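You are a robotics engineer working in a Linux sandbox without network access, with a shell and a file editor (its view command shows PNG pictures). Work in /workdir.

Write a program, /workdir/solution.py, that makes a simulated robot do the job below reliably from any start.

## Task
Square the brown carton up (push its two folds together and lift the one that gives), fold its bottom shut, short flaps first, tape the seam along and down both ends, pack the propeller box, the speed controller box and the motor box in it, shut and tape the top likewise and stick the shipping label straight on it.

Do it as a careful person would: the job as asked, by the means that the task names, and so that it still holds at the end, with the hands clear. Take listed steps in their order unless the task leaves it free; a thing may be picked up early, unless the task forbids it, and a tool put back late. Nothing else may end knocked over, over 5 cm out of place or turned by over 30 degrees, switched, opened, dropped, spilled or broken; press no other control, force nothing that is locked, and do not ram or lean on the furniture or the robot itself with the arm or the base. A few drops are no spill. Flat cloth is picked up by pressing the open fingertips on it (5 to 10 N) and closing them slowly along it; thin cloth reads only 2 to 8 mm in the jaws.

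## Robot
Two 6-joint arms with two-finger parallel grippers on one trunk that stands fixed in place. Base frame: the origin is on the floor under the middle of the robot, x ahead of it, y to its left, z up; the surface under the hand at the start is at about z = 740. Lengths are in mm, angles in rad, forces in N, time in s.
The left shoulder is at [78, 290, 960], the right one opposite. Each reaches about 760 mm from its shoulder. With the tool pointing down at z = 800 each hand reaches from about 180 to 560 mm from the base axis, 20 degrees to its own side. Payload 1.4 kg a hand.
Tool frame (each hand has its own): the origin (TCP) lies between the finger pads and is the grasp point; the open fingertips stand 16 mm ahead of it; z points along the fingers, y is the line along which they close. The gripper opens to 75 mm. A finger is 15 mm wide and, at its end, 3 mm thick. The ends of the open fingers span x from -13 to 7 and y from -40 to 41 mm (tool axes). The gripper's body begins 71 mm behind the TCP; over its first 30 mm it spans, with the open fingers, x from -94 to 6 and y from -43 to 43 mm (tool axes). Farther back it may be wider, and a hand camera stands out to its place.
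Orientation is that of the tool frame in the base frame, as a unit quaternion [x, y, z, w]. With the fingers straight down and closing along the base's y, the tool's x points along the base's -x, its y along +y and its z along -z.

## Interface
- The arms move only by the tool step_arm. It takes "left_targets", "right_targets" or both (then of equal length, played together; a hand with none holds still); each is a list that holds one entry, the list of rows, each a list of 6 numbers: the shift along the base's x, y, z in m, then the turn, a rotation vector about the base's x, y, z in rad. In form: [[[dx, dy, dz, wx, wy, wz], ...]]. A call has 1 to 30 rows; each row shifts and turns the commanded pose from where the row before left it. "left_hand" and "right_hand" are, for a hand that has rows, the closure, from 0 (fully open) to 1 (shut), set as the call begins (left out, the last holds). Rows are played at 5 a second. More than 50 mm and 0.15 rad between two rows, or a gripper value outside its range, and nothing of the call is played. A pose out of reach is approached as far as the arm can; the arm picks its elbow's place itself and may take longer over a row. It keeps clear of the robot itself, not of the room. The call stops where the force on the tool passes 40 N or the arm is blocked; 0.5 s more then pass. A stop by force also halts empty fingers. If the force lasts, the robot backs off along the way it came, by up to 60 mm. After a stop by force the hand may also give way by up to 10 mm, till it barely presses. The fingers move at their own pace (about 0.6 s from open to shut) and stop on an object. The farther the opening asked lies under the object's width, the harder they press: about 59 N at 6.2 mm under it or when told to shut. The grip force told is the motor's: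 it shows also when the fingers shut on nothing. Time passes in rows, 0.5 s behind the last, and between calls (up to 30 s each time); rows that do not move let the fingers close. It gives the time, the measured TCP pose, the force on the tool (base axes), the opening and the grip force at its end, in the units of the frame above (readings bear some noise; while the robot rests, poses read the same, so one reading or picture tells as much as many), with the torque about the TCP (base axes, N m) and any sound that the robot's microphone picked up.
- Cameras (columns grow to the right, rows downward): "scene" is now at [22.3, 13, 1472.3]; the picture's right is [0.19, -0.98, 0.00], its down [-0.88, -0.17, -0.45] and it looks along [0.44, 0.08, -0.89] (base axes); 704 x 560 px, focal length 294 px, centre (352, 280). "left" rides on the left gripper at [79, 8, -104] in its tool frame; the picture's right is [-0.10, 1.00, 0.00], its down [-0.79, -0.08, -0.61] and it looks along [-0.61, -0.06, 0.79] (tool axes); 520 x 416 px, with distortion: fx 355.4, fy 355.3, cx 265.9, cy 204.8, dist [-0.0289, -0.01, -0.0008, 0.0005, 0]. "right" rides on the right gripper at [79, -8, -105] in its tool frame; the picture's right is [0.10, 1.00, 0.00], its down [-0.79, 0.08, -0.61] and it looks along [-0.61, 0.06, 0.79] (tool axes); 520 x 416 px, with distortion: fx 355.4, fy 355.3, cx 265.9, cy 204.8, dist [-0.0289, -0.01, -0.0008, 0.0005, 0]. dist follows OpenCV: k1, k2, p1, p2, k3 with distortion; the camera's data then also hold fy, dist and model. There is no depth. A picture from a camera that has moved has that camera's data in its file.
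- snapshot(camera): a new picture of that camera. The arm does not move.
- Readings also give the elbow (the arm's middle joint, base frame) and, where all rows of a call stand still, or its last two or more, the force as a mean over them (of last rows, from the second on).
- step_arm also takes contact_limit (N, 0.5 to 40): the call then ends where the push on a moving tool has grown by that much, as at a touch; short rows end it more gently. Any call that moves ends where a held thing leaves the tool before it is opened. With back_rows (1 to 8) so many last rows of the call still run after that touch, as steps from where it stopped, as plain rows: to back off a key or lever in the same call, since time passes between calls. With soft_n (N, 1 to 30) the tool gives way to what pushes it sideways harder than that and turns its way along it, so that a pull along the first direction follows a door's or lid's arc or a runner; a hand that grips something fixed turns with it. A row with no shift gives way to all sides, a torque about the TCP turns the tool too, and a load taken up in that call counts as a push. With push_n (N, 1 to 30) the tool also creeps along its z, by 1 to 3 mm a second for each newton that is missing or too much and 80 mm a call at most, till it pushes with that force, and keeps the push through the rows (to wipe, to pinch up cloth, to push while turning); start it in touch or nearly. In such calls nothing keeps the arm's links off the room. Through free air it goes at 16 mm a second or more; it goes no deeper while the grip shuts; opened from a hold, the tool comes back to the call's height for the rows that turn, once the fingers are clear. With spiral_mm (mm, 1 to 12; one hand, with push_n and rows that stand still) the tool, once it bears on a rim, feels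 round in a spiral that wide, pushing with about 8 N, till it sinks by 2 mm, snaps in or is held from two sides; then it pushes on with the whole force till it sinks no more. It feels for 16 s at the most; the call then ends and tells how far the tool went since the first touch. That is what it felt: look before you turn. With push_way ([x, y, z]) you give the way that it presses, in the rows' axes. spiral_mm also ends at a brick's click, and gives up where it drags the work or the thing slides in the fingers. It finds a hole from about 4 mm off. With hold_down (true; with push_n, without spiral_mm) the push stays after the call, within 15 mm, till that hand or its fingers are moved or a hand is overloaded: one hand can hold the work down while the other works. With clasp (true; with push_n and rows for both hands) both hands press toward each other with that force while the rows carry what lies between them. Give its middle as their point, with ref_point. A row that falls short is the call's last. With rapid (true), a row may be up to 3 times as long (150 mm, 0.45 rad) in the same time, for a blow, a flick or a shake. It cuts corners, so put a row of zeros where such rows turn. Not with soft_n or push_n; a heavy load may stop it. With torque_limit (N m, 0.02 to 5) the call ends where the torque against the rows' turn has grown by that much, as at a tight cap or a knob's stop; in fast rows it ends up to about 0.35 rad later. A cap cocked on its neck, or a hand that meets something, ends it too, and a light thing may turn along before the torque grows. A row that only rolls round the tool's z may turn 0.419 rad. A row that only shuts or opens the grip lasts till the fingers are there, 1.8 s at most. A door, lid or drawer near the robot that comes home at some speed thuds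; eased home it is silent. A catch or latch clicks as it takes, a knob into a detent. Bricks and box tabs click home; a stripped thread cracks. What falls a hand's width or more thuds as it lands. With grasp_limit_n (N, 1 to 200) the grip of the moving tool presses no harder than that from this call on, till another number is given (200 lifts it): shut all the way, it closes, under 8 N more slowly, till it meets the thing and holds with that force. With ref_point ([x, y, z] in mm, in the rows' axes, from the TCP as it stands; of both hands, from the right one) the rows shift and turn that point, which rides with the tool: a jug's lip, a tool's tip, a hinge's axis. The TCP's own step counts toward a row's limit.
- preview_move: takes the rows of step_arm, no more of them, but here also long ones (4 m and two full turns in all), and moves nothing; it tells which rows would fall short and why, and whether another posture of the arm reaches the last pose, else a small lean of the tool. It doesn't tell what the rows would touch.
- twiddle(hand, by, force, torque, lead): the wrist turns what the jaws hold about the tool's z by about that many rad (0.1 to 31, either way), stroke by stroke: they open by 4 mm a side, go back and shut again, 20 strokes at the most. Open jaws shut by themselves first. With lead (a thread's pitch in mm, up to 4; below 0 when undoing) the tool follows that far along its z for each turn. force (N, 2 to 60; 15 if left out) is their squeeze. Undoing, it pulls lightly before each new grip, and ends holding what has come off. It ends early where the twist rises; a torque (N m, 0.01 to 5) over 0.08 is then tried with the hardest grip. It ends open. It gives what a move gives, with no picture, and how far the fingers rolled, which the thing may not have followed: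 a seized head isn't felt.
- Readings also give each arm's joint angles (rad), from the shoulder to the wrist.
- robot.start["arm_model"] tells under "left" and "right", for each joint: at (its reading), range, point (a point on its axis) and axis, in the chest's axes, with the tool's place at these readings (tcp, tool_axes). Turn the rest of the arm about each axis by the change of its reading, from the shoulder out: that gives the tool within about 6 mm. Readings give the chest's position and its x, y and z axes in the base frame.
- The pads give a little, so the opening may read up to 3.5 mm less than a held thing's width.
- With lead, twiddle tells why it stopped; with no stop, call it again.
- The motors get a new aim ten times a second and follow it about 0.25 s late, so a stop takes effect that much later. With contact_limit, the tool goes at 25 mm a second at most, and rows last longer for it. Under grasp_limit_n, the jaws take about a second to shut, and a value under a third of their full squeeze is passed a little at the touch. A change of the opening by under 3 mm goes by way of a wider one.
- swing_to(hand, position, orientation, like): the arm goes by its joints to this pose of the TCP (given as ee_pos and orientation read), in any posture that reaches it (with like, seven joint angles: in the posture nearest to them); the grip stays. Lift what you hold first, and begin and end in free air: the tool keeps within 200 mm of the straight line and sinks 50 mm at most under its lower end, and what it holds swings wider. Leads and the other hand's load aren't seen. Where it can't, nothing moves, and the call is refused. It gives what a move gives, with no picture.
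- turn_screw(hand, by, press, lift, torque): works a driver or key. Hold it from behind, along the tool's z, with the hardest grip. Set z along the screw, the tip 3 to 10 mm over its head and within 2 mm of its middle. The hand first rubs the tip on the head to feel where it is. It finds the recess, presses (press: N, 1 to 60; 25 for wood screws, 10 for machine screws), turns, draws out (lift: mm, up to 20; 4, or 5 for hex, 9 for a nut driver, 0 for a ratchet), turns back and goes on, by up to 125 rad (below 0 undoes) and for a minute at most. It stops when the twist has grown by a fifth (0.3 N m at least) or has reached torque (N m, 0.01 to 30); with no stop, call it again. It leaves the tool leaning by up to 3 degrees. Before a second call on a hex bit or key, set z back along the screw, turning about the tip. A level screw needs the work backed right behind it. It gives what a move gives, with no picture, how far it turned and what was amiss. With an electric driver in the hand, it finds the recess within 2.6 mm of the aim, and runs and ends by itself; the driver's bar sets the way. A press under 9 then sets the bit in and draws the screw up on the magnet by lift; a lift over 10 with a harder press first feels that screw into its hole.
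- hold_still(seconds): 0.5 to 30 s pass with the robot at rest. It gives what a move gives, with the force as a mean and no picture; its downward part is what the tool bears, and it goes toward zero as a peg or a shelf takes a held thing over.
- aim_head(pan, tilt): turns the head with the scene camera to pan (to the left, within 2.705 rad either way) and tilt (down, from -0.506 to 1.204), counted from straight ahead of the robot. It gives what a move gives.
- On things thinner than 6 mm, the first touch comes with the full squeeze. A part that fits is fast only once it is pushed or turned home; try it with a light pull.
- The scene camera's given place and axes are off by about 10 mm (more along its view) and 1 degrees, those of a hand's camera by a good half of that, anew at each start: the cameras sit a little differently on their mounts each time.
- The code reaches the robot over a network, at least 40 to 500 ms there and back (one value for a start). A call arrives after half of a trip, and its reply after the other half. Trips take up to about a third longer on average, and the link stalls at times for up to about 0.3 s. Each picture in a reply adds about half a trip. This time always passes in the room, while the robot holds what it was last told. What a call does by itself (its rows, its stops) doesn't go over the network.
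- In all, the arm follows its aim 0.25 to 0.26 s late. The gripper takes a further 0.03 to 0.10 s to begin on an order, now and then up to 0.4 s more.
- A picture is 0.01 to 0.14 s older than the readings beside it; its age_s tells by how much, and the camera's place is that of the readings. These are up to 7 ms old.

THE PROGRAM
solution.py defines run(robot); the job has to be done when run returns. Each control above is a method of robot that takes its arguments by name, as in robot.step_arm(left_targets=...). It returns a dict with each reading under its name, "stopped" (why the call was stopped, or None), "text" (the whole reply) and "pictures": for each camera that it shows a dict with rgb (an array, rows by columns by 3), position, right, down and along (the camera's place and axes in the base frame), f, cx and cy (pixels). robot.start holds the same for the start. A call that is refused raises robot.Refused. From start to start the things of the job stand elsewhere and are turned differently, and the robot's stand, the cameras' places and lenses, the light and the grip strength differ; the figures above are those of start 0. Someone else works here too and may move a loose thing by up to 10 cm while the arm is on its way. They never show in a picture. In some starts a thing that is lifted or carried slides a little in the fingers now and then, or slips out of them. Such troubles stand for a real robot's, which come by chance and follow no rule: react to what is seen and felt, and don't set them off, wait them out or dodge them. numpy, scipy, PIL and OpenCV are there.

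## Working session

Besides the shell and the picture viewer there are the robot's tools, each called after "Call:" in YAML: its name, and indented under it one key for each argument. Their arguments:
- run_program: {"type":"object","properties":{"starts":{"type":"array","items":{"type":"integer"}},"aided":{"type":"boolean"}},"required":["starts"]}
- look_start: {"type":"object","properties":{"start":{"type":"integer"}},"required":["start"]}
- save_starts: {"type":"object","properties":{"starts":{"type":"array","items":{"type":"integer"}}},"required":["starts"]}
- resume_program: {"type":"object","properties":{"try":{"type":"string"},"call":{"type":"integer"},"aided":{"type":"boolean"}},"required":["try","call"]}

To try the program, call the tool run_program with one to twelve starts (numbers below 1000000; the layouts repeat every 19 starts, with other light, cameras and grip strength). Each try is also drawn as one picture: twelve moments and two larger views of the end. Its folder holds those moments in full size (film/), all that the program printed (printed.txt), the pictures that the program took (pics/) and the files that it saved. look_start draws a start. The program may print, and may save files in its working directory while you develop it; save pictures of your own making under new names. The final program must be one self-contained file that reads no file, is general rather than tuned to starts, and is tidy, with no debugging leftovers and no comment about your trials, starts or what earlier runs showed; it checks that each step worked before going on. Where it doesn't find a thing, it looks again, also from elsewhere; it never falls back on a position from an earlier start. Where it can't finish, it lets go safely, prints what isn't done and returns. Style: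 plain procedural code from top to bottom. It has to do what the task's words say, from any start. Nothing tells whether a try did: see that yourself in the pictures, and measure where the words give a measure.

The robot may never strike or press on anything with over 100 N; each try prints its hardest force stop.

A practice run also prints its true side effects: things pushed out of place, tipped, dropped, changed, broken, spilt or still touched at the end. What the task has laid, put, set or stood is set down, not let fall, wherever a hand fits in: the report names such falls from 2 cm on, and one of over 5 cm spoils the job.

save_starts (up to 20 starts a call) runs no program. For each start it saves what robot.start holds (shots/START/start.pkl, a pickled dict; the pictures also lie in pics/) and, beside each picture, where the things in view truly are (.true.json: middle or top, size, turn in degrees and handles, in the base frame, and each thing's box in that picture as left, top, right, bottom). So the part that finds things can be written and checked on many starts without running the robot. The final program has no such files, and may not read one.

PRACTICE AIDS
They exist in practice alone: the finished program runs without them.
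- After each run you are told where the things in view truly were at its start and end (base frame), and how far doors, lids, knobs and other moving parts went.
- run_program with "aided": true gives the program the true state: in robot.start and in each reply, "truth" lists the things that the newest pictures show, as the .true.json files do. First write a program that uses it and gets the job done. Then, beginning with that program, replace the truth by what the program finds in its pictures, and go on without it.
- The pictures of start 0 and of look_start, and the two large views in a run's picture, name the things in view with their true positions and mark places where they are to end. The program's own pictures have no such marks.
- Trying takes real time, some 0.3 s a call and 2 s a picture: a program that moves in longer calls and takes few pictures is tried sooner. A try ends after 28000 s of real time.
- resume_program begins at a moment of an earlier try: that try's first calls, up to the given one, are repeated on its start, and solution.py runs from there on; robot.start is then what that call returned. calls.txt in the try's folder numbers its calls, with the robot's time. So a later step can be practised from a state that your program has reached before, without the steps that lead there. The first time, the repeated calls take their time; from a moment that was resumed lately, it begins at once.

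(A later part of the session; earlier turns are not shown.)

```bash
cd /workdir; cat src/a_geometry.py src/b_things.py src/c_arms.py
```

```text
"""Sets up, packs, tapes and labels the brown carton with two arms.

The carton is squared lying on its side, stood on its head to have its bottom shut and taped,
turned upright, packed, shut, taped and labelled. Lengths are in mm, forces in N, joint angles
in rad and all other angles in degrees.
"""
from collections import namedtuple
from types import SimpleNamespace

import cv2
import numpy as np
from numpy.linalg import norm
from scipy.optimize import least_squares
from scipy.spatial.transform import Rotation

DEG = np.pi / 180
ZERO = np.zeros(3)
AHEAD, LEFT, UP = np.eye(3)
TABLE = 740.0

# What is known as the job goes on: the robot, its last readings, and where the things are.
world = SimpleNamespace()


class Trouble(Exception):
    """A step did not go as it should."""


# ------------------------------------------------------------------ geometry

def spin(axis, angle):
    """Rotation matrices about a base axis, for angles in rad of any shape."""
    i, j = (axis + 1) % 3, (axis + 2) % 3
    R = np.zeros(np.shape(angle) + (3, 3))
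    R[..., axis, axis] = 1
    R[..., i, i] = R[..., j, j] = np.cos(angle)
    R[..., j, i] = np.sin(angle)
    R[..., i, j] = -R[..., j, i]
    return R


def Rx(angle):
    return spin(0, angle * DEG)


def Ry(angle):
    return spin(1, angle * DEG)


def Rz(angle):
    return spin(2, angle * DEG)


def sin(angle):
    return np.sin(angle * DEG)


def cos(angle):
    return np.cos(angle * DEG)


def wrap(angle, period=360):
    return (angle + period / 2) % period - period / 2


def rotvec(R):
    return Rotation.from_matrix(R).as_rotvec()


def rotmat(w):
    return Rotation.from_rotvec(w).as_matrix()


def apply(R, v):
    return (R @ np.asarray(v, float)[..., None])[..., 0]


def inverse(R):
    return np.swapaxes(R, -1, -2)


def unit(v):
    return v / norm(v, axis=-1, keepdims=True)


def grid(*axes):
    return np.stack(np.meshgrid(*axes, indexing='ij'), -1).reshape(-1, len(axes)).astype(float)


CUBE = grid((0, 1), (0, 1), (0, 1))


def slab(corner, a, b, c):
    """The eight corners of a box, from one corner and its three edges."""
    return np.asarray(corner, float) + CUBE @ np.array([a, b, c], float)


def block(xs, ys, zs):
    return grid(xs, ys, zs)


def disc(centre, radius, zs):
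    angles = np.arange(0, 360, 15)
    return np.array([(centre[0] + radius * cos(a), centre[1] + radius * sin(a), z)
                     for z in zs for a in angles])


def at_place(points, place):
    """Points moved from a thing's own frame to its place (x, y, yaw) on the table."""
    place = np.asarray(place, float)
    return apply(Rz(place[..., 2]), points) + place * [1, 1, 0]


def from_place(points, place):
    """Points on the table, in the own frame of a thing at a place."""
    return apply(Rz(-place[..., 2]), points - place * [1, 1, 0])


def gaps(spheres, solids):
    """The least distance of each sphere (..., 4) from the boxes (n, 8, 3)."""
    edges = solids[:, [4, 2, 1]] - solids[:, :1]
    axes = unit(edges)
    local = (spheres[..., :3] @ axes.reshape(-1, 3).T).reshape(spheres.shape[:-1] + (-1, 3))
    d = np.abs(local - apply(axes, solids.mean(1))) - norm(edges, axis=2) / 2
    return (norm(np.maximum(d, 0), axis=-1) + np.minimum(d.max(-1), 0)).min(-1) - spheres[..., 3]


def sphere_gap(a, b):
    """The least distance between two sets of spheres."""
    d = norm(a[..., :, None, :3] - b[..., None, :, :3], axis=-1)
    return (d - a[..., :, None, 3] - b[..., None, :, 3]).min((-1, -2))


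# ------------------------------------------------------------------ the things

LENGTH, WIDTH, CARD, FLAP = 210.0, 140.0, 3.6, 70.7
HINGE = (48.0, 44.0, 48.0, 44.0)   # half the height of the front, right, back and left wall
FLAT, INVERTED, LYING, UPRIGHT = range(4)   # quarter turns away from the robot

# wall: the angle between a long and a short wall. flaps: bottom four, then top four; 90 is shut.
Carton = namedtuple('Carton', 'place turns wall flaps')

BOXES = {'propeller box': (140.0, 44.0, 28.0),
         'speed controller box': (78.0, 50.0, 26.0),
         'motor box': (56.0, 56.0, 42.0)}
BOX_COLOURS = dict(zip(BOXES, ('orange', 'green', 'blue')))
BOX_MASS, BOX_SQUEEZE = 0.08, 20

# The tape gun in its own frame, as it lies on its side with the handle behind.
GUN_HEIGHT = TABLE + 29
GUN_ROLLER = np.array([143.0, -50.0, 0.0])
GUN_HANDLE, GUN_MASS, GUN_MIDDLE = 23.0, 0.45, np.array([20.0, 0.0, 0.0])
GUN_SOLIDS = np.array([block((-152, -16), (-28, -5), (-29, 16)),
                       block((-16, 94), (-46, 64), (-29, 25)),
                       block((94, 155), (-62, -10), (-29, 25))])
GUN_SPHERES = np.array([(39 + 30 * cos(a), 9 + 30 * sin(a), 0, 30) for a in range(0, 360, 60)]
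                       + [(143, -50, z, 14) for z in (-14, 14)]
                       + [(110, -30, z, 18) for z in (-10, 10)]
                       + [(x, -16.5, 0, 17) for x in range(-140, -20, 25)], float)

# The feeder in its own frame, with the label standing out toward the robot.
FEEDER = block((-53, 57), (-59, 59), (TABLE, TABLE + 75))
LABEL_END = np.array([-83.0, 0.0, TABLE + 75])
LABEL = block((-83, 17), (-30, 30), (TABLE + 75, TABLE + 75.2))

# The leaflet leans back from the middle of its lower edge.
LEAFLET_SLOPE = np.array([0.589, 0.0, 0.808])
LEAFLET = slab((0, -210, TABLE), 328 * LEAFLET_SLOPE, 420 * LEFT, (8.1, 0, -5.9))
DRAWINGS = [slab(TABLE * UP + (up - 27) * LEAFLET_SLOPE + (left - width / 2) * LEFT,
                 54 * LEAFLET_SLOPE, width * LEFT, ZERO)
            for left, up, width in ((-102, 44, 100), (100, 47, 80), (150, 133, 62), (49, 135, 78),
                                    (-53, 127, 64), (150, 215, 54), (47, 222, 54), (-55, 226, 48),
                                    (-157, 227, 60))]

# The robot's own base plate, body and camera post, and the side wall of the room.
FIXTURES = np.array([block((-70, 156), (-403, 403), (875, 893)),
                     block((-70, 150), (-450, 450), (TABLE, 840)),
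                     block((-60, 20), (-40, 40), (890, 1500)),
                     block((-300, 900), (520, 540), (0, 1600))])
GUARDED = block((-70, 161), (-460, 460), (TABLE, 852))[None]   # the robot takes no aim in here
TABLE_TOP = block((150, 1000), (-950, 550), (TABLE - 40, TABLE))[None]


def carton_slabs(carton):
    """The carton's four walls and eight flaps as it rests on the table."""
    side = WIDTH * np.array([0, -cos(carton.wall), sin(carton.wall)])
    corners = np.cumsum([LENGTH / 2 * LEFT - side / 2, -LENGTH * LEFT, side, LENGTH * LEFT, -side], 0)
    slabs = np.zeros((12, 8, 3))
    for k in range(4):
        start, run = corners[k], corners[k + 1] - corners[k]
        along = unit(run)
        out = np.array([0, -along[2], along[1]])
        slabs[k] = slab(start - HINGE[k] * AHEAD, run, 2 * HINGE[k] * AHEAD, CARD * out)
        for index, end in ((k, -AHEAD), (k + 4, AHEAD)):
            angle = carton.flaps[index]
            face = out * cos(angle) + end * sin(angle)
            slabs[4 + index] = slab(start + CARD * along + HINGE[k] * end + CARD / 2 * (out - face),
                                    run - 2 * CARD * along, FLAP * (end * cos(angle) - out * sin(angle)),
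                                    CARD * face)
    slabs = slabs @ Ry(90 * carton.turns).T
    slabs[..., 2] += TABLE - slabs[..., 2].min()
    return at_place(slabs, carton.place)


def with_flaps(carton, indices, angle):
    flaps = np.array(carton.flaps, float)
    flaps[list(indices)] = angle
    return carton._replace(flaps=flaps)


def box_solid(name, place):
    length, width, height = BOXES[name]
    return at_place(block((-length / 2, length / 2), (-width / 2, width / 2),
                          (TABLE, TABLE + height)), place)


def solids_of(name, place):
    if name in BOXES:
        return box_solid(name, place)[None]
    if name == 'tape gun':
        return at_place(GUN_SOLIDS + GUN_HEIGHT * UP, place)
    if name == 'label feeder':
        return at_place(np.array([FEEDER, LABEL]), place)
    return at_place(LEAFLET[None], place)


def obstacles(*without):
    """Everything that stands on the table, and the fixtures, as boxes."""
    solids = [FIXTURES] + [solids_of(name, place) for name, place in world.places.items()
                           if name not in without]
    if world.carton and 'carton' not in without:
        solids += [carton_slabs(carton) for carton in [world.carton] + world.maybe]
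    return np.concatenate(solids)


def loose_things():
    """The things on the table that may be put aside."""
    return [name for name in (*BOXES, 'tape gun') if name in world.places]


# ------------------------------------------------------------------ the arms

HANDS = ('left', 'right')
OTHER = {'left': 'right', 'right': 'left'}
SIDE = {'left': -1, 'right': 1}
SHOULDER = {hand: np.array([60.0, -300.0 * SIDE[hand], 960.0]) for hand in HANDS}
UPPER_ARM, FOREARM, ELBOW_BEND, WRIST = 264.0, 252.2, 0.2402, 74.0
TOOL = np.array([44.0, 0.0, 166.3])
LOWEST = np.array([-2.583, -1.535, 0.035, -1.535, 0.035, -2.059])
HIGHEST = np.array([3.019, 2.059, 3.054, 1.535, 3.106, 2.059])
STIFFNESS = np.array([80.0, 80.0, 80.0, 10.0, 10.0, 10.0])   # N m per rad
BACKLASH = np.array([.12, .05, .03, .04, .05, .04]) * DEG
FRICTION = np.array([.28, .2, .35, .66, .73, .56]) * DEG + BACKLASH   # the lag that it causes
LOAD_FRICTION = np.array([0, .12, .09, 0, 0, 0]) * DEG   # more of that lag for each N m
MOST_TRIM = np.array([1, 1.5, 1.5, 3, 3, 3]) * DEG
DOWN = np.diag([-1.0, 1.0, -1.0])
TIP = np.array([-0.5, 0.0, 16.0])
HEEL = np.array([-8.0, 0.0, 16.0])   # the corner of the fingertips that does not slip

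# The spread of each arm's errors: joint zeros, give under load, camera mount, shoulder mount.
ARM_ERRORS = np.r_[np.array([1, 1, 1, 2, 1.5, 2]) * DEG, 0, .002, .002, .012, .02, 0,
                   5, 4, 7, [.5 * DEG] * 3, [4] * 3, [DEG] * 3]

# What a hand holds, in the tool's frame.
Cargo = namedtuple('Cargo', 'name width mass middle spheres')
NOTHING = Cargo(None, 0.0, 0.0, ZERO, np.zeros((0, 4)))

# A point of the tool is to be at p with the tool turned to R, pushing with force.
Goal = namedtuple('Goal', 'p R point jaws force cargo squeeze', defaults=(ZERO, 0.0, ZERO, NOTHING, 200))


def tool(yaw, pitch=0, lean=0, roll=0):
    """Fingers down, then pitched to point toward yaw and leant to point to the left of it."""
    return Rz(yaw) @ Ry(-pitch) @ Rx(lean) @ Rz(roll) @ DOWN


def shifted(goal, by=ZERO, **changes):
    return goal._replace(p=goal.p + by, **changes)


def backed(goal, distance, up=0, **changes):
    return shifted(goal, up * UP - distance * goal.R[:, 2], force=ZERO, **changes)


def placed(goal, place):
    """A goal moved from a thing's own frame to its place, or to many places."""
    R = Rz(place[..., 2])
    return goal._replace(p=at_place(goal.p, place), R=R @ goal.R, force=apply(R, goal.force))


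def tip_depth(R, direction):
    """How far the corners of the shut fingertips stand out from their middle in a direction."""
    return np.abs(direction @ R) @ [7.5, 3, 0]


def chain(hand, q):
    """The tool's pose, and a point on each joint's axis with that axis, for joints (..., 6)."""
    s = SIDE[hand]
    base = spin(2, s * q[..., 0])
    link = [(base @ spin(1, a))[..., 2] for a in (q[..., 1], q[..., 1] + q[..., 2] - ELBOW_BEND)]
    wrist = base @ spin(1, q[..., 1:4].sum(-1))
    R = wrist @ spin(0, s * (q[..., 4] - np.pi / 2)) @ spin(2, s * q[..., 5])
    none = 0 * link[0]
    points = np.cumsum(np.stack([none + SHOULDER[hand], 20 * base[..., 0], UPPER_ARM * link[0],
                                 FOREARM * link[1], WRIST * wrist[..., 2], none], -2), -2)
    axes = np.stack([none + s * UP] + [base[..., 1]] * 3 + [s * wrist[..., 0], s * R[..., 2]], -2)
    return points[..., 5, :] + R @ TOOL, R, points, axes


def joint_margin(q):
    return np.minimum(q - LOWEST, HIGHEST - q).min(-1)


def inverse_chain(hand, p, R):
    """The joints for a pose of the tool, and how far they are from their limits."""
    s = SIDE[hand]
    w = p - R @ TOOL - SHOULDER[hand]
    azimuth = np.arctan2(w[..., 1], w[..., 0])
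    M = spin(2, -azimuth) @ R
    pitch = (np.arctan2(M[..., 0, 2], M[..., 2, 2]) + 0.6) % (2 * np.pi) - 0.6
    out = np.hypot(w[..., 0], w[..., 1]) - 20 - WRIST * np.sin(pitch)
    up = w[..., 2] - WRIST * np.cos(pitch)
    span = np.hypot(out, up)
    elbow = np.arccos(np.clip((span ** 2 - UPPER_ARM ** 2 - FOREARM ** 2)
                              / (2 * UPPER_ARM * FOREARM), -1, 1))
    lift = np.arctan2(out, up) - np.arctan2(FOREARM * np.sin(elbow),
                                            UPPER_ARM + FOREARM * np.cos(elbow))
    q = np.stack([s * azimuth, lift, elbow + ELBOW_BEND, pitch - lift - elbow - ELBOW_BEND,
                  np.pi / 2 - s * np.arcsin(np.clip(M[..., 1, 2], -1, 1)),
                  s * np.arctan2(M[..., 1, 0], M[..., 1, 1])], -1)
    return q, np.minimum(joint_margin(q), (UPPER_ARM + FOREARM - span) / 150)


def torques(links, where, force):
    """The joint torques (N m) of a force that acts at a place."""
    points, axes = links[2:]
    moments = np.cross(where[..., None, :] - points, np.asarray(force)[..., None, :])
    return (moments * axes).sum(-1) / 1000


def outer_torques(links, goal):
    """The joint torques that carry a goal's cargo and push with its force."""
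    p, R = links[:2]
    return (torques(links, p + R @ goal.cargo.middle, 9.81 * goal.cargo.mass * UP)
            + torques(links, p + R @ goal.point, goal.force))


def weight_torques(links):
    """The joint torques that carry the arm itself."""
    p, R, points, axes = links
    middles = [points[..., i:i + 2, :].mean(-2) for i in (1, 2, 3, 4)]
    middles.append(points[..., 5, :] + 70 * R[..., 2])
    return sum(torques(links, middle, 9.81 * mass * UP) * (np.arange(6) < i + 2)
               for i, (middle, mass) in enumerate(zip(middles, (1.24, .85, .46, .35, .75))))


def true_pose(hand, q, load, errors):
    """Where the tool truly is when the joints read q and bear the torques load."""
    p, R = chain(hand, q + errors[:6] - errors[6:12] * load)[:2]
    tilt = rotmat(errors[21:24])
    return apply(tilt, p - SHOULDER[hand]) + SHOULDER[hand] + errors[18:21], tilt @ R


def joint_load(hand, q, goal):
    links = chain(hand, q)
    return weight_torques(links) + outer_torques(links, goal)


def tool_pose(hand, q, goal):
    return true_pose(hand, q, joint_load(hand, q, goal), world.arms[hand].errors)


def solve(hand, goal):
    """The joint readings at which the tool truly meets a goal, and their margin."""
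    p = aim_p = goal.p - apply(goal.R, goal.point)
    aim_R = goal.R
    for _ in range(2):
        q = inverse_chain(hand, aim_p, aim_R)[0]
        got_p, got_R = tool_pose(hand, q, goal)
        aim_p, aim_R = aim_p + p - got_p, goal.R @ inverse(got_R) @ aim_R
    return inverse_chain(hand, aim_p, aim_R)


def hand_spheres(hand, jaws):
    """The gripper with its camera as spheres in the tool's frame, the fingertips first."""
    finger = [(-.5, 2, 10, 7), (-5, 4, -8, 11), (-10, 7, -28, 17), (-18, 12, -50, 22),
              (-65, 12, -64, 20)]
    camera = -8 * SIDE[hand]
    return np.array([(x, s * (y + jaws / 2), z, r) for x, y, z, r in finger for s in (1, -1)]
                    + [(x, y, -82, 26) for x in (-18, -70) for y in (-21, 21)]
                    + [(-44, 0, z, 32) for z in (-110, -140, -170)]
                    + [(x, camera, -126, 8) for x in (0, 20, 40, 60)] + [(86, camera, -113, 19)])


def arm_spheres(hand, q, jaws, cargo=NOTHING):
    """The whole arm as spheres (..., n, 4): gripper, cargo, wrist, forearm and upper arm."""
    p, R, points, axes = chain(hand, q + world.arms[hand].errors[:6])
    points, axes = np.moveaxis(points, -2, 0), np.moveaxis(axes, -2, 0)
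    carried = np.vstack([hand_spheres(hand, jaws), cargo.spheres])
    along = (points[3] - points[2]) / FOREARM
    knee = points[2] + 60 * (along * np.sin(ELBOW_BEND) + np.cross(along, axes[2]) * np.cos(ELBOW_BEND))
    rods = [(points[4], points[4] - 65 * SIDE[hand] * axes[4], 3, 36),
            (points[3] - 15 * axes[3], points[3] + 15 * axes[3], 2, 38), (points[3], knee, 7, 40),
            (points[2] - 25 * axes[2], points[2] + 25 * axes[2], 2, 42), (points[2], points[1], 6, 42)]
    centres = np.concatenate([p[..., None, :] + carried[:, :3] @ inverse(R)]
                             + [np.linspace(a, b, n, axis=-2) for a, b, n, r in rods], -2)
    radii = np.concatenate([carried[:, 3]] + [[r] * n for a, b, n, r in rods])
    return np.concatenate([centres, np.broadcast_to(radii[:, None], centres.shape[:-1] + (1,))], -1)


def clearance(spheres, solids):
    """How far an arm is from the boxes and from its own upper arm."""
    return np.minimum(gaps(spheres[..., :-3, :], solids).min(-1),
                      sphere_gap(spheres[..., :-20, :], spheres[..., -6:, :]) - 10)
```

```bash
cd /workdir; cat src/d_motion.py src/i_handling.py
```

```text
# ------------------------------------------------------------------ moving

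def readings(hand):
    angles = np.array(world.reply[hand + '_joint angles'], float)[[0, 1, 3, 4, 5, 6]]
    return angles - BACKLASH * world.arms[hand].drift


def opening(hand):
    return world.reply[hand + '_width']


def measured(hand):
    """The hand's last goal, moved to where the hand has really got to."""
    goal = world.arms[hand].goal
    p, R = tool_pose(hand, readings(hand), goal)
    return goal._replace(p=p + R @ goal.point, R=R)


def adopt(hand):
    """Take where the hand is as its goal, with no push."""
    arm = world.arms[hand]
    arm.trim, arm.wanted = np.zeros(6), readings(hand)
    arm.goal = arm.goal._replace(force=ZERO)
    arm.goal = measured(hand)


def spheres_now(hand):
    return arm_spheres(hand, readings(hand), opening(hand), world.arms[hand].goal.cargo)


def motor_aims(hand, path, goal):
    """Aims for the soft joints that make up for their friction, the cargo and the wanted push."""
    arm = world.arms[hand]
    aims = path + arm.trim + outer_torques(chain(hand, path), goal) / STIFFNESS
    for aim, q, load in zip(aims, path, joint_load(hand, path, goal)):
        arm.drift = np.clip(arm.drift + (q - arm.wanted) / (0.25 * DEG), -1, 1)
        arm.wanted = q
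        aim += (FRICTION + LOAD_FRICTION * np.abs(load)) * arm.drift
    return np.clip(aims, LOWEST + 0.01, HIGHEST - 0.01)


def resample(path, counts):
    """Divide each step of a path into so many parts."""
    return np.vstack([path[:1]] + [np.linspace(a, b, n + 1)[1:]
                                   for a, b, n in zip(path, path[1:], counts)])


def rows_of(hand, path):
    p, R = chain(hand, path)[:2]
    return np.c_[np.diff(p, axis=0) / 1000, rotvec(R[1:] @ inverse(R[:-1]))]


def rows_needed(hand, path, step, turn):
    rows = rows_of(hand, path)
    return np.maximum(norm(rows[:, :3], axis=1) * 1000 / step, norm(rows[:, 3:], axis=1) / turn)


def play(paths, goals, rest):
    """Run the arms together through joints and forces (n, 9), to end at their goals."""
    count = max(len(path) for path in paths.values()) + rest
    aims, grips = {}, {}
    for hand, path in paths.items():
        arm = world.arms[hand]
        path = path[np.minimum(np.arange(count), len(path) - 1)]
        pushing = goals[hand]._replace(force=path[:, 6:])
        aims[hand] = np.vstack([arm.sent, motor_aims(hand, path[:, :6], pushing)])
        if goals[hand].jaws != arm.goal.jaws:
            grips[hand + '_hand'] = float(np.clip(1 - goals[hand].jaws / 75, 0, 1))
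            grips['grasp_limit_n'] = min(goals[hand].squeeze for hand in paths)
        arm.goal = goals[hand]
    parts = np.max([rows_needed(hand, aims[hand], 45, 0.135) for hand in aims], 0).astype(int) + 1
    aims = {hand: resample(aims[hand], parts) for hand in aims}
    for first in range(0, parts.sum(), 30):
        targets = {}
        for hand, path in aims.items():
            targets[hand + '_targets'] = [rows_of(hand, path[first:first + 31]).tolist()]
            world.arms[hand].sent = path[first:first + 31][-1]
        world.reply = world.robot.step_arm(**targets, **grips)
        world.heard += (world.reply.get('heard') or '').split(', ')
        grips = {}
        if world.reply['stopped']:
            for hand in HANDS:
                adopt(hand)
                world.arms[hand].sent = readings(hand)
            raise Trouble(world.reply['stopped'])
        for hand in aims:
            if any(key.startswith(hand + ' hand out of reach') for key in world.reply):
                adopt(hand)
                raise Trouble('the %s hand could not follow its way' % hand)


def move(step=10, turn=6, rest=1, **ways):
    """Move the hands in straight lines, side by side, through a goal or a list of goals each."""
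    ways = {hand: way if isinstance(way, list) else [way] for hand, way in ways.items()}
    last = {hand: world.arms[hand].goal for hand in ways}
    paths = {hand: [np.r_[world.arms[hand].wanted, last[hand].force]] for hand in ways}
    for k in range(max(len(way) for way in ways.values())):
        legs, count = {}, 1
        for hand, way in ways.items():
            a, b = last[hand], way[min(k, len(way) - 1)]
            a, w = shifted(a, a.R @ (b.point - a.point)), rotvec(b.R @ a.R.T)
            count = max(count, norm(b.p - a.p) / step, norm(w) / (turn * DEG), norm(b.force - a.force) / 2)
            legs[hand], last[hand] = (a, b, w), b
        t = np.linspace(0, 1, int(np.ceil(count)) + 1)[1:, None]
        for hand, (a, b, w) in legs.items():
            line = b._replace(p=a.p + t * (b.p - a.p), R=rotmat(t * w) @ a.R,
                              force=a.force + t * (b.force - a.force))
            q, margin = solve(hand, line)
            if margin.min() < -0.04:
                raise Trouble('the %s hand cannot reach there' % hand)
            paths[hand] += list(np.c_[q, line.force])
    paths = {hand: np.array(path) for hand, path in paths.items()}
    swing = np.max([np.abs(np.diff(path[:, :6], axis=0)).max(1) for path in paths.values()], 0)
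    parts = (swing / (1.3 * turn * DEG)).astype(int) + 1
    play({hand: resample(path, parts)[1:] for hand, path in paths.items()}, last, rest)


def settle(*hands, within=2.0):
    """Trim the aims of hands that are free until they are truly at their goals."""
    for _ in range(4):
        off = [hand for hand in hands if norm(measured(hand).p - world.arms[hand].goal.p) > within]
        if not off:
            return
        for hand in off:
            arm = world.arms[hand]
            error = arm.wanted - readings(hand)
            error *= np.abs(error) > np.array([.08, .08, .08, .15, .15, .3]) * DEG
            onward = error * arm.drift >= 0.75 * np.abs(error)
            arm.trim = np.clip(arm.trim + np.where(onward, 1, 0.7) * error, -MOST_TRIM, MOST_TRIM)
            arm.drift = np.where(onward, arm.drift, 0.8 * np.sign(error))
        move(rest=2, **{hand: world.arms[hand].goal for hand in off})


def wait(seconds):
    world.reply = world.robot.hold_still(seconds=seconds)


def grip(hand, jaws, squeeze=200):
    move(rest=4 if squeeze == 200 else 7, **{hand: world.arms[hand].goal._replace(jaws=jaws, squeeze=squeeze)})


def free_way(hand, start, end, jaws, other, solids):
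    """Joints from start to end that keep clear of the boxes and of the other arm's spheres."""
    def room(q):
        spheres = arm_spheres(hand, q, jaws, world.arms[hand].goal.cargo)
        return np.minimum(clearance(spheres, solids), sphere_gap(spheres, other) - 20)

    def line(*stops):
        stops = np.array(stops)
        return resample(stops, (np.abs(np.diff(stops, axis=0)).max(1) / 0.06).astype(int) + 1)

    def is_free(path):
        need = 30
        for q, there in ((start, room_at_ends[0]), (end, room_at_ends[1])):
            need = np.minimum(need, there - 3 + 25 * np.abs(path - q).max(1))
        return (room(path) >= need).all()

    room_at_ends = room(np.array([start, end]))
    if is_free(line(start, end)):
        return line(start, end)
    random = np.random.default_rng(0)
    raised = np.array([0, -0.15, -0.15, 0.15, 0, 0])
    for spread in (0.5, 1, 1.5, 2, 3, 4):
        vias = np.array([start, end]) + spread * (raised + random.normal(0, 0.15, (120, 2, 6)))
        vias += random.uniform(0, 0.5, (120, 2, 1)) * np.array([end - start, start - end])
        vias = np.clip(vias, LOWEST + 0.1, HIGHEST - 0.1)
        paths = [line(start, *via, end) for via in vias[room(vias).min(1) > 25]]
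        for path in sorted(paths, key=len)[:40]:
            if is_free(path):
                return path
    raise Trouble('the %s arm has no free way' % hand)


def travel(rest=2, **goals):
    """Bring the hands through free air to their goals, together where that is safe."""
    solids = np.concatenate([obstacles(), TABLE_TOP])
    ends, jaws, paths = {}, {}, {}
    for hand, goal in goals.items():
        ends[hand], margin = solve(hand, goal)
        if margin < 0:
            raise Trouble('the %s hand cannot reach there' % hand)
        jaws[hand] = max(goal.jaws, opening(hand))

    def spheres(hand, q):
        return arm_spheres(hand, q, jaws[hand], goals[hand].cargo)

    def follow(paths):
        for hand, path in paths.items():
            arm = world.arms[hand]
            arm.trim = np.zeros(6)
            pace = 0.7 if arm.goal.cargo.name else 1.0
            rows = np.r_[0, np.cumsum(rows_needed(hand, path, 42 * pace, 0.125 * pace) + 1e-6)]
            t = np.linspace(0, 1, int(rows[-1]) + 3)[1:]
            eased = rows[-1] * np.interp(t, [0, t[0], 1 - t[0], 1], [0, t[0] / 2, 1 - t[0] / 2, 1])
            paths[hand] = np.array([np.interp(eased, rows, joint) for joint in path.T]).T
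        count = max(len(path) for path in paths.values())
        return {hand: path[np.minimum(np.arange(count), len(path) - 1)] for hand, path in paths.items()}

    def run(paths):
        play({hand: np.c_[path, np.zeros((len(path), 3))] for hand, path in paths.items()}, goals, rest)

    order = sorted(goals, key=lambda hand: -sphere_gap(spheres(hand, ends[hand]), spheres_now(OTHER[hand])))
    other = spheres_now(OTHER[order[0]])
    for hand in order:
        paths[hand] = free_way(hand, world.arms[hand].wanted, ends[hand], jaws[hand], other, solids)
        other = spheres(hand, ends[hand])
    paths = follow(paths)
    if len(paths) == 2:
        apart = sphere_gap(*[spheres(hand, path) for hand, path in paths.items()])
        if apart.min() < min(50, apart[0] - 3, apart[-1] - 3):
            for hand in order:
                run({hand: paths[hand]})
            return
    run(paths)


def park(**azimuths):
    """Draw the hands in to their own shoulders, turned outward, for the head to see the table."""
    goals = {}
    for hand, azimuth in (azimuths or {'left': 5, 'right': 30}).items():
        yaw, goal = -SIDE[hand] * azimuth, world.arms[hand].goal
        p = SHOULDER[hand] + Rz(yaw) @ [270, 0, 40]
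        if norm(p - goal.p) > 1:
            goals[hand] = goal._replace(p=p, R=tool(yaw, 15), point=ZERO, force=ZERO)
    if goals:
        travel(**goals)


def renew_aim(hand):
    """Tell the robot the hand's aim outright, as steps add up wrongly after a stop."""
    p, R = chain(hand, world.arms[hand].sent)[:2]
    world.reply = world.robot.swing_to(hand=hand, position=p.tolist(), like=world.reply[hand + '_joint angles'],
                                       orientation=Rotation.from_matrix(R).as_quat().tolist())


def start_arms(robot):
    world.robot, world.reply, world.heard, world.arms = robot, robot.start, [], {}
    for hand in HANDS:
        arm = world.arms[hand] = SimpleNamespace(errors=np.zeros(24), drift=np.zeros(6))
        p, R = chain(hand, readings(hand))[:2]
        camera = robot.start['pictures'][hand]
        axes = np.array([camera[key] for key in ('right', 'down', 'along')], float).T
        arm.goal, arm.mount = Goal(p, R, jaws=75.0), (R.T @ (camera['position'] - p), R.T @ axes)
        arm.sent = readings(hand)
        adopt(hand)



# ------------------------------------------------------------------ picking and putting

GUN_GRASPS = ((0, 0), (15, 0), (30, 0), (45, 0), (0, 180), (15, 180))   # pitch and roll


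def gun_grasp(pitch, roll, lean=0):
    """The open fingers astride the handle, as near to the roll as their backs allow."""
    return Goal(np.array([-38 if roll else -54, -16.5, GUN_HEIGHT + 2]), tool(0, pitch, lean, roll), jaws=48.0)


def box_grasp(name, yaw, pitch, ahead=0, depth=18):
    """The open fingers astride a box, with the camera toward yaw and the tips so far ahead."""
    width, height = BOXES[name][1:]
    return Goal(Rz(yaw) @ [ahead, 0, TABLE + height - depth], tool(yaw, pitch, 0, 180), TIP,
                min(width + 20, 75.0), squeeze=BOX_SQUEEZE)


def holding(name, grasp):
    """A grasp, in the thing's own frame, shut on that thing."""
    tcp = grasp.p - grasp.R @ grasp.point
    if name in BOXES:
        spheres = body_of(solids_of(name, ZERO))
        width, mass, middle = BOXES[name][1], BOX_MASS, spheres[:, :3].mean(0)
    else:
        spheres = GUN_SPHERES + [0, 0, GUN_HEIGHT, 0]
        width, mass, middle = GUN_HANDLE, GUN_MASS, GUN_MIDDLE + GUN_HEIGHT * UP
    spheres = np.c_[(spheres[:, :3] - tcp) @ grasp.R, spheres[:, 3]]
    return grasp._replace(jaws=0.0, cargo=Cargo(name, width, mass, (middle - tcp) @ grasp.R, spheres))


def box_yaws(name):
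    return range(0, 360, 90 if BOXES[name][0] == BOXES[name][1] else 180)


def grasp_ease(name, hand, grasp, places):
    """The ease of taking a thing from each of some places, or of putting it there."""
    lifted = shifted(holding(name, grasp), 60 * UP, jaws=grasp.jaws)
    poses = [{hand: goal} for goal in (grasp, backed(grasp, 75), lifted)]
    return ease(poses, places, obstacles(name), slack=4)


def holds(hand, cargo):
    return abs(opening(hand) + 1.5 - cargo.width) < 4.5


def check_hold(hand):
    cargo = world.arms[hand].goal.cargo
    if not holds(hand, cargo):
        raise Trouble('the %s is not in the hand' % cargo.name)


def come_over(name, hand, grasp):
    """Bring the open hand over a thing, following it if it has been moved; gives its place."""
    period = np.array([2000, 2000, 360 // len(box_yaws(name)) if name in BOXES else 360])
    for _ in range(3):
        place = world.places[name]
        travel(rest=3, **{hand: backed(placed(grasp, place), 75)})
        seen = find(take(hand), name, place, least=0.3)
        if seen is None:
            break
        seen = place + wrap(seen - place, period)
        if not has_moved(seen, place):
            return seen if name in BOXES else place
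        world.places[name] = seen
        if grasp_ease(name, hand, grasp, seen[None])[0] < 0.2:
            break
    raise Trouble('the %s is not where it was seen' % name)


def pick(name, hand, grasp):
    place = come_over(name, hand, grasp)
    world.homes.setdefault(name, place)
    goal = placed(grasp, place)
    move(rest=2, **{hand: goal})
    settle(hand)
    if norm(measured(hand).p - goal.p) > 6:
        raise Trouble('the fingers do not get round the ' + name)
    grip(hand, 0.0, grasp.squeeze)
    held = placed(holding(name, grasp), place)
    if not holds(hand, held.cargo):
        grip(hand, grasp.jaws)
        raise Trouble('the fingers have missed the ' + name)
    world.arms[hand].taken = grasp, world.places.pop(name)
    move(**{hand: [held, shifted(held, 60 * UP)]})
    check_hold(hand)


def let_go(hand, goal, jaws):
    """Lower the cargo the last bit to a goal, until it rests, and open the fingers."""
    move(rest=2, **{hand: shifted(goal, 8 * UP)})
    settle(hand, within=3)
    check_hold(hand)
    move(step=4, **{hand: shifted(goal, force=-UP)})
    move(rest=2, **{hand: goal._replace(cargo=NOTHING)})
    grip(hand, jaws, goal.squeeze)


def put(name, hand, grasp, place):
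    goal = placed(holding(name, grasp), place)
    travel(**{hand: shifted(goal, 60 * UP)})
    let_go(hand, goal, grasp.jaws)
    world.places[name] = place
    move(step=15, **{hand: backed(world.arms[hand].goal, 75)})


def spots_for(name):
    """The free places on the table that a thing could be put in."""
    if name in BOXES:
        spots = grid(range(220, 600, 25), range(-300, 300, 25), range(-180, 180, 20))
    else:
        spots = grid(range(300, 600, 25), range(-720, -400, 25), range(-30, 91, 10))
    points = at_place(body_of(solids_of(name, ZERO))[:, :3], spots[:, None])
    spheres = np.insert(points, 3, 0, axis=-1)
    low, high = points.min(1), points.max(1)
    free = (low[:, 0] > world.front) & (high[:, 1] < 310) & (low[:, 1] > world.right)
    return spots[free][gaps(spheres[free], obstacles(name)).min(-1) > 25]


def grasps_for(name):
    if name in BOXES:
        aheads = [ahead for ahead in (0, -15, 15, -30, 30, -45, 45) if abs(ahead) < BOXES[name][0] / 2 - 20]
        return [box_grasp(name, yaw, pitch, ahead) for ahead in aheads
                for yaw in box_yaws(name) for pitch in (0, -15, 15, -30, 30)]
    return [gun_grasp(pitch, roll) for pitch, roll in GUN_GRASPS]


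def relocate(name, spots, worth):
    """Move a thing to one of some spots: one that is easy and worth much, and near if possible."""
    seek(name)
    place, best = world.places[name], (0,)
    good = np.flatnonzero(worth > 0)
    good = good[np.argsort(norm(spots[good] - place, axis=1) / 2000 - worth[good])[:400]]
    spots, worth = spots[good], worth[good] * (1 - norm(spots[good] - place, axis=1) / 3000)
    for hand in HANDS:
        for grasp in grasps_for(name):
            first = grasp_ease(name, hand, grasp, place[None])[0]
            if first > 0.2 and len(spots) and min(first, 1.2) * 0.9 * worth.max() > best[0]:
                score = min(first, 1.2) * np.minimum(grasp_ease(name, hand, grasp, spots) - 0.2, 0.9) * worth
                if score.max() > best[0]:
                    best = score.max(), hand, grasp, spots[score.argmax()]
    if not best[0]:
        return False
    hand, grasp, spot = best[1:]
    pick(name, hand, grasp)
    put(name, hand, grasp, spot)
    return True


def drag(name):
    """Slide a thing that cannot be lifted toward the robot: a box by its top, the gun by its handle."""
    place, ways = world.places[name], []
    if name in BOXES:
        grips = [Goal((TABLE + BOXES[name][2]) * UP, tool(yaw, pitch, 0, 180), HEEL, 0.0, -4 * UP)
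                 for yaw in range(0, 360, 30) for pitch in (15, 30)]
    else:
        grips = [gun_grasp(pitch, roll, lean)._replace(squeeze=9) for lean in (-20, 20, -35, 35)
                 for pitch, roll in GUN_GRASPS]
    for hand in HANDS:
        for goal in (placed(goal, place) for goal in grips):
            for turn in (0, -40, 40):
                by = 75 * Rz(turn) @ unit((SHOULDER[hand] - goal.p) * [1, 1, 0])
                way = [backed(goal, 60), goal, shifted(goal, by), backed(shifted(goal, by), 60)]
                easy = ease([{hand: goal} for goal in way], ZERO[None], obstacles(name), slack=4)[0]
                room = gaps(body_of(solids_of(name, place + by)), obstacles(name)).min()
                ways.append((min(easy, room / 15, 0.8) - abs(turn) / 1000, hand, way, by))
    easy, hand, way, by = max(ways, key=lambda found: found[0])
    if easy <= 0:
        raise Trouble('the %s is out of reach' % name)
    world.homes.setdefault(name, place)
    travel(**{hand: way[0]})
    move(rest=2, **{hand: backed(way[1], 0)})
    settle(hand, within=3)
    grip(hand, 0.0, way[1].squeeze)
    move(step=6, rest=2, **{hand: [goal._replace(jaws=0.0) for goal in way[1:3]]})
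    world.places[name] = place + by
    move(rest=7, **{hand: backed(way[2], 0)})
    move(**{hand: way[3]})


def out_of(room, name, spots):
    """For each spot, 1 if a thing there is well out of some room, down to 0 if it is in the way."""
    low = room[room[:, 2] - room[:, 3] < TABLE + 90]
    distances = np.array([gaps(low, solids_of(name, spot)).min(initial=200) for spot in spots])
    return np.clip((distances - 18) / 25, 0, 1)


def put_aside(name, room):
    """Move a thing out of some room; the gun best goes where it is easily taken up for taping."""
    spots = spots_for(name)
    worth = out_of(room, name, spots) * (0.3 + 0.7 * out_of(world.room, name, spots))
    if name not in BOXES:
        stretch = norm((placed(TAPING_GRASP, spots).p - SHOULDER['right'])[:, :2], axis=1)
        worth *= np.interp(stretch, (480, 550), (1, 0.5))
        worth *= np.clip(grasp_ease(name, 'right', TAPING_GRASP, spots) - 0.55, 0.04, 0.6)
    return relocate(name, spots, worth)


def apart(room, name):
    return gaps(room, solids_of(name, world.places[name])).min()


def make_room(room):
    """Put aside a thing that lies in some room, or one that hems it in; tell whether one was moved."""
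    blocking = [name for name in loose_things() if apart(room, name) < 12]
    if any(put_aside(name, room) for name in blocking):
        return True
    for name in blocking:
        if apart(room, name) < 0:
            around = body_of(solids_of(name, world.places[name])) + [0, 0, 0, 60]
            if any(put_aside(other, np.vstack([room, around])) for other in loose_things()
                   if other != name and apart(around, other) < 12):
                return True
            raise Trouble('the %s is in the way' % name)
    return False


def withdraw():
    """Let go of the work, draw the hands back, and put what they hold where it was taken from."""
    for hand in HANDS:
        adopt(hand)
        goal = world.arms[hand].goal
        if goal.cargo.mass and not holds(hand, goal.cargo):
            world.places[goal.cargo.name] = np.r_[goal.p[:2], 0]
            goal = goal._replace(cargo=NOTHING)
        if not goal.cargo.name:
            move(rest=4, **{hand: goal._replace(jaws=np.clip(opening(hand) + 10, 26, 75))})
        goal = world.arms[hand].goal
        ways = [backed(goal, back, up) for back, up in ((50, 20), (25, 50), (0, 50), (20, 0), (0, 0))]
        move(**{hand: next(way for way in ways if solve(hand, way)[1] > 0 or way is ways[-1])})
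    park()
    for hand in HANDS:
        renew_aim(hand)
    for hand, arm in world.arms.items():
        if arm.goal.cargo.mass:
            put(arm.goal.cargo.name, hand, *arm.taken)
            park()
```

```bash
cd /workdir; cat src/h_planning.py src/z_run.py src/g_looking.py
```

```text
# ------------------------------------------------------------------ planning
#
# A pose is a dict with a goal for one hand or both, given about a thing's place. It may also hold
# the 'body' that the hands move, its 'walls' that have to stay clear of the wrist or 'clear of' some
# room, the 'share' of the way to that place at which it is taken, and an 'offset' from that place.
# A job is a list of parts; each part is a dict of the styles it can be done in, with their poses.
# Ease is 1 where there is fair room for the joints and round the arms, and 0 where there is none.

# The places of the carton at which the arms may be able to do each of its jobs.
SQUARING_PLACES = grid(range(335, 471, 15), range(-335, -154, 20), range(-20, 5, 6))
TURNING_PLACES = grid(range(375, 481, 15), range(-255, -79, 25), range(-26, -1, 6))
FOLDING_PLACES = grid(range(335, 426, 15), range(-250, -89, 20), range(-10, 7, 4))
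PACKING_PLACES = grid(range(350, 411, 15), range(-250, -169, 20), range(-10, 7, 4))
TAPING_PLACES = grid(range(395, 471, 15), range(-250, -89, 20), range(32, 53, 4))
LABELLING_PLACES = grid(range(370, 471, 20), range(-290, -89, 25), range(4, 53, 8))


def body_of(solids):
    """Boxes as a cloud of small spheres."""
    edges = solids[:, [4, 2, 1]] - solids[:, :1]
    points = (solids[:, :1] + grid(np.linspace(0, 1, 5), (0, 1), (0, 1)) @ edges).reshape(-1, 3)
    return np.c_[points, np.zeros(len(points))]


def carton_body(carton, shift=ZERO):
    return body_of(carton_slabs(carton._replace(place=ZERO)) + shift)[::2]


def stance(pose, places):
    """For each place, the ease of a pose for the arms alone, and all that it fills as spheres."""
    easy, arms, aimed = np.full(len(places), 2.0), [], []
    for hand in HANDS:
        if hand in pose:
            goal = placed(pose[hand], places)
            q, margin = solve(hand, goal)
            aims = q + outer_torques(chain(hand, q), goal) / STIFFNESS
            arms.append(arm_spheres(hand, q, goal.jaws, goal.cargo))
            aimed.append(arm_spheres(hand, aims - world.arms[hand].errors[:6], goal.jaws))
            easy = np.min([easy, margin / 0.12, (joint_margin(aims) + 0.04) / 0.12,
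                           clearance(aimed[-1], GUARDED) / 14], 0)
    if 'walls' in pose:
        outside = arms[0][:, -20:] if arms else pose['clear of'] + np.zeros((len(places), 1, 4))
        outside = np.dstack([from_place(outside[..., :3], places[:, None]), outside[..., 3]])
        easy = np.minimum(easy, gaps(outside, pose['walls']).min(-1) / 10 + 0.2)
    if len(arms) == 2:
        easy = np.minimum(easy, np.minimum(sphere_gap(*arms), sphere_gap(*aimed)) / 20)
    if 'body' in pose:
        arms.append(np.insert(at_place(pose['body'][:, :3], places[:, None]), 3, 0, axis=-1))
    return easy, np.concatenate(arms, -2)


def on_the_way(pose, places, start):
    places = places if start is None else start + pose.get('share', 1) * (places - start)
    return places + apply(Rz(places[:, 2]), pose.get('offset', ZERO))


def ease(poses, places, solids, movable=(), start=None, slack=0):
    """The ease of going through some poses, for each place. Movable things only lessen it."""
    easy = np.full(len(places), 2.0)
    for pose in poses:
        live = np.flatnonzero(easy > 0)
        if len(live):
            own, spheres = stance(pose, on_the_way(pose, places[live], start))
            easy[live] = np.minimum(easy[live], own)
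            live, spheres = live[own > 0], spheres[own > 0]
        if len(live):
            easy[live] = np.minimum(easy[live], (gaps(spheres, solids).min(-1) + slack) / 20)
            if len(movable):
                easy[live] = np.minimum(easy[live], np.maximum(gaps(spheres, movable).min(-1) / 15, 0.9))
    return easy


def rate(job, places, start=None):
    """The ease of each part of a job on the carton, by style and place."""
    solids = obstacles('carton', *loose_things())
    movable = np.array([solid for name in loose_things() for solid in solids_of(name, world.places[name])])
    return [np.array([ease(poses, places, solids, movable, start) for poses in part.values()])
            for part in job]


def job_ease(job, places, start=None):
    return np.min([ratings.max(0) for ratings in rate(job, places, start)], 0)


def choose(places, easy):
    """The place that is easiest along with those round it, as the carton may land off; and its ease."""
    nearness = np.exp(-(((places[:, None] - places) / [22, 28, 7]) ** 2).sum(-1))
    easy = np.clip(easy, 0, 1)
    best = (easy + 2 * nearness @ easy / nearness.sum(1).max()).argmax()
    return places[best], easy[best]


def room_of(poses, place, start=None):
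    return np.vstack([stance(pose, on_the_way(pose, place[None], start))[1][0] for pose in poses])


def best_styles(job, place, start=None):
    """The style in which each part of a job is best done at a place, and the room that it takes."""
    styles = [list(part)[np.minimum(ratings, 1.05).argmax()]
              for part, ratings in zip(job, rate(job, place[None], start))]
    return styles, np.vstack([room_of(part[style], place, start) for part, style in zip(job, styles)])


# ------------------------------------------------------------------ the job

def plan_room():
    """The room that all the jobs on the carton take, each at its best place."""
    tubes = [Carton(ZERO, turns, 90.0, np.repeat([90.0 * (turns > INVERTED), 0], 4)) for turns in range(4)]
    jobs = [(squaring(world.carton), SQUARING_PLACES)] + [(turning(tube), TURNING_PLACES) for tube in tubes[:3]]
    for tube in tubes[INVERTED], tubes[UPRIGHT]:
        sliding = carrying(with_flaps(tube, range(4), 90))
        jobs += [(taping(tube) + sliding, TAPING_PLACES),
                 (short_folding(tube) + long_folding(tube) + sliding, FOLDING_PLACES)]
    places = [choose(places, job_ease(job, places))[0] for job, places in jobs]
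    rooms = [best_styles(job, place)[1] for (job, _), place in zip(jobs, places)]
    rooms.append(best_styles(carrying(world.carton), places[0], world.carton.place)[1])
    rooms.append(body_of(carton_slabs(tubes[UPRIGHT]._replace(place=places[-1]))) + [0, 0, 0, 65])
    return np.vstack(rooms)


def clear_table():
    """Put aside what lies in the room that the job takes."""
    world.room = plan_room()
    for name in loose_things():
        if apart(world.room, name) < 12:
            put_aside(name, world.room)
    survey()


def invert():
    turn_to(INVERTED, lambda carton: short_folding(carton) + long_folding(carton), FOLDING_PLACES)


def set_upright():
    turn_to(UPRIGHT, lambda carton: packing(carton) + short_folding(carton), FOLDING_PLACES)


def put_gun_back():
    """Lay the gun where it was found; if no one grasp does that, by way of another spot."""
    name, home = 'tape gun', world.homes['tape gun']
    if gaps(body_of(carton_slabs(world.carton)), solids_of(name, home)).min() < 25:
        carry(carrying, TURNING_PLACES + 40 * LEFT)
    slack = grid((0, -16, 16), (0, -16, 16), (0, -12, 12))
    for tries in range(6):
        seek(name)
        off = world.places[name] - home
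        if max(norm(off[:2]) / 12, abs(wrap(off[2])) / 7) < (3 if tries else 1):
            return
        if not relocate(name, home + slack, 0.3 ** (slack != 0).sum(1)):
            spots = spots_for(name)
            eases = [grasp_ease(name, 'right', grasp, spots) for grasp in grasps_for(name)
                     if grasp_ease(name, 'right', grasp, home + slack).max() > 0.2]
            if not eases or not relocate(name, spots, np.clip(np.max(eases, 0) - 0.3, 0, 0.6)):
                drag(name)
    raise Trouble('the tape gun is not back in its place')


STEPS = (('find the things', take_stock),
         ('make room', clear_table),
         ('square the carton up', square_up),
         ('stand it on its head', invert),
         ('fold the short bottom flaps', fold_short_flaps),
         ('fold the long bottom flaps', bend_long_flaps),
         ('tape the bottom', tape_seam),
         ('turn it upright', set_upright),
         ('pack the boxes', pack),
         ('fold the short top flaps', fold_short_flaps),
         ('fold the long top flaps', bend_long_flaps),
         ('tape the top', tape_seam),
         ('take the label', take_label),
         ('lay the label on the top', lay_label),
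         ('press the label down', press_label),
         ('put the tape gun back', put_gun_back))


def attempt(name, step):
    """Do a step; after a trouble, draw back, look again and go on from what is seen."""
    for tries in range(5):
        try:
            if tries:
                withdraw()
                if step != take_stock:
                    survey()
            step()
            return True
        except (Trouble, world.robot.Refused) as trouble:
            print('%s: %s' % (name, trouble))
    return False


def start(robot):
    world.places, world.homes, world.carton, world.maybe = {}, {}, None, []
    world.head_errors, world.packed, world.taped, world.label_grasp = np.zeros(6), [], set(), None
    start_arms(robot)


def run(robot):
    start(robot)
    for k, (name, step) in enumerate(STEPS):
        if not attempt(name, step):
            print('Not done: ' + ', '.join(name for name, _ in STEPS[k:]))
            break
    withdraw()


# ------------------------------------------------------------------ looking

def lookouts(target):
    """Views of the table from the head, with the arms drawn aside, and then from the hands."""
    for left, right in ((5, 30), (12, 80), (-8, 10), (35, 55)):
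        park(left=left, right=right)
        yield take('scene')
    for hand in HANDS:
        if not world.arms[hand].goal.cargo.name:
            for goal in spread_views(hand, target, 3):
                travel(rest=4, **{hand: goal})
                yield take(hand)
            park()


def seek(name):
    """Look for a thing until it is found."""
    near = world.places.get(name)
    for view in lookouts(np.r_[(400, -100) if near is None else near[:2], TABLE]):
        place = find(view, name, near)
        if place is not None:
            world.places[name] = place
            return
    raise Trouble('the %s is not to be seen' % name)


def has_moved(place, before, period=360):
    return norm(place[:2] - before[:2]) > 12 or abs(wrap(place[2] - before[2], period)) > 8


def survey():
    """Find the carton afresh, and with it the other things that are in view; gives that view."""
    for view in lookouts(np.r_[world.carton.place[:2], TABLE + 60]):
        carton = find_carton(view, [world.carton] + world.maybe)
        if carton:
            break
    else:
        raise Trouble('the carton is not to be seen')
    world.carton, world.maybe = carton, []
    for name in loose_things() + ['label feeder']:
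        place = find(view, name, world.places[name])
        if place is not None and has_moved(place, world.places[name], 90):
            world.places[name] = place
    return view


def make_sure_of_carton():
    """Check, with the hands close by, that the carton is still where it was seen."""
    view = take('scene')
    carton = shift_carton(view, evidence(view, 'card', brown_things('carton')), world.carton)[0]
    if has_moved(carton.place, world.carton.place):
        world.carton = carton
        raise Trouble('the carton has moved')


def take_stock():
    """Find all the things, and learn from the flat carton how the arms and cameras are off."""
    world.reply = world.robot.aim_head(pan=-0.3, tilt=1.08)
    world.carton = None
    seek('tape gun')
    world.carton = Carton(np.array([400.0, -200.0, 0.0]), FLAT, 2.0, np.zeros(8))
    for view in lookouts(np.r_[world.carton.place[:2], TABLE]):
        carton = find_carton(view, [world.carton])
        if carton and view.camera == 'scene':
            world.carton = world.carton._replace(place=carton.place)
            break
    else:
        raise Trouble('the carton is not to be seen')
    for name in ('leaflet', 'label feeder', *BOXES):
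        seek(name)

    views = [view]
    for hand in HANDS:
        for goal in spread_views(hand, np.r_[world.carton.place[:2], TABLE], 12):
            travel(rest=4, **{hand: goal})
            views.append(take(hand))
        park()
    make_sure_of_carton()
    errors, misses = fit_errors(views)
    if np.median(np.concatenate(misses)) > 0.8:
        raise Trouble('the views of the carton do not agree')
    world.head_errors = errors['scene']
    for hand in HANDS:
        world.arms[hand].errors = errors[hand]
        adopt(hand)

    world.carton = world.carton._replace(place=world.carton.place + errors['carton'])
    for name in list(world.places):
        seek(name)

    # The table is trusted to reach as far to the front as the things do, and well past the gun.
    corners = obstacles('leaflet')[len(FIXTURES):].reshape(-1, 3)
    world.front, world.right = max(corners[:, 0].min(), 190), min(world.places['tape gun'][1] - 290, -750)
```

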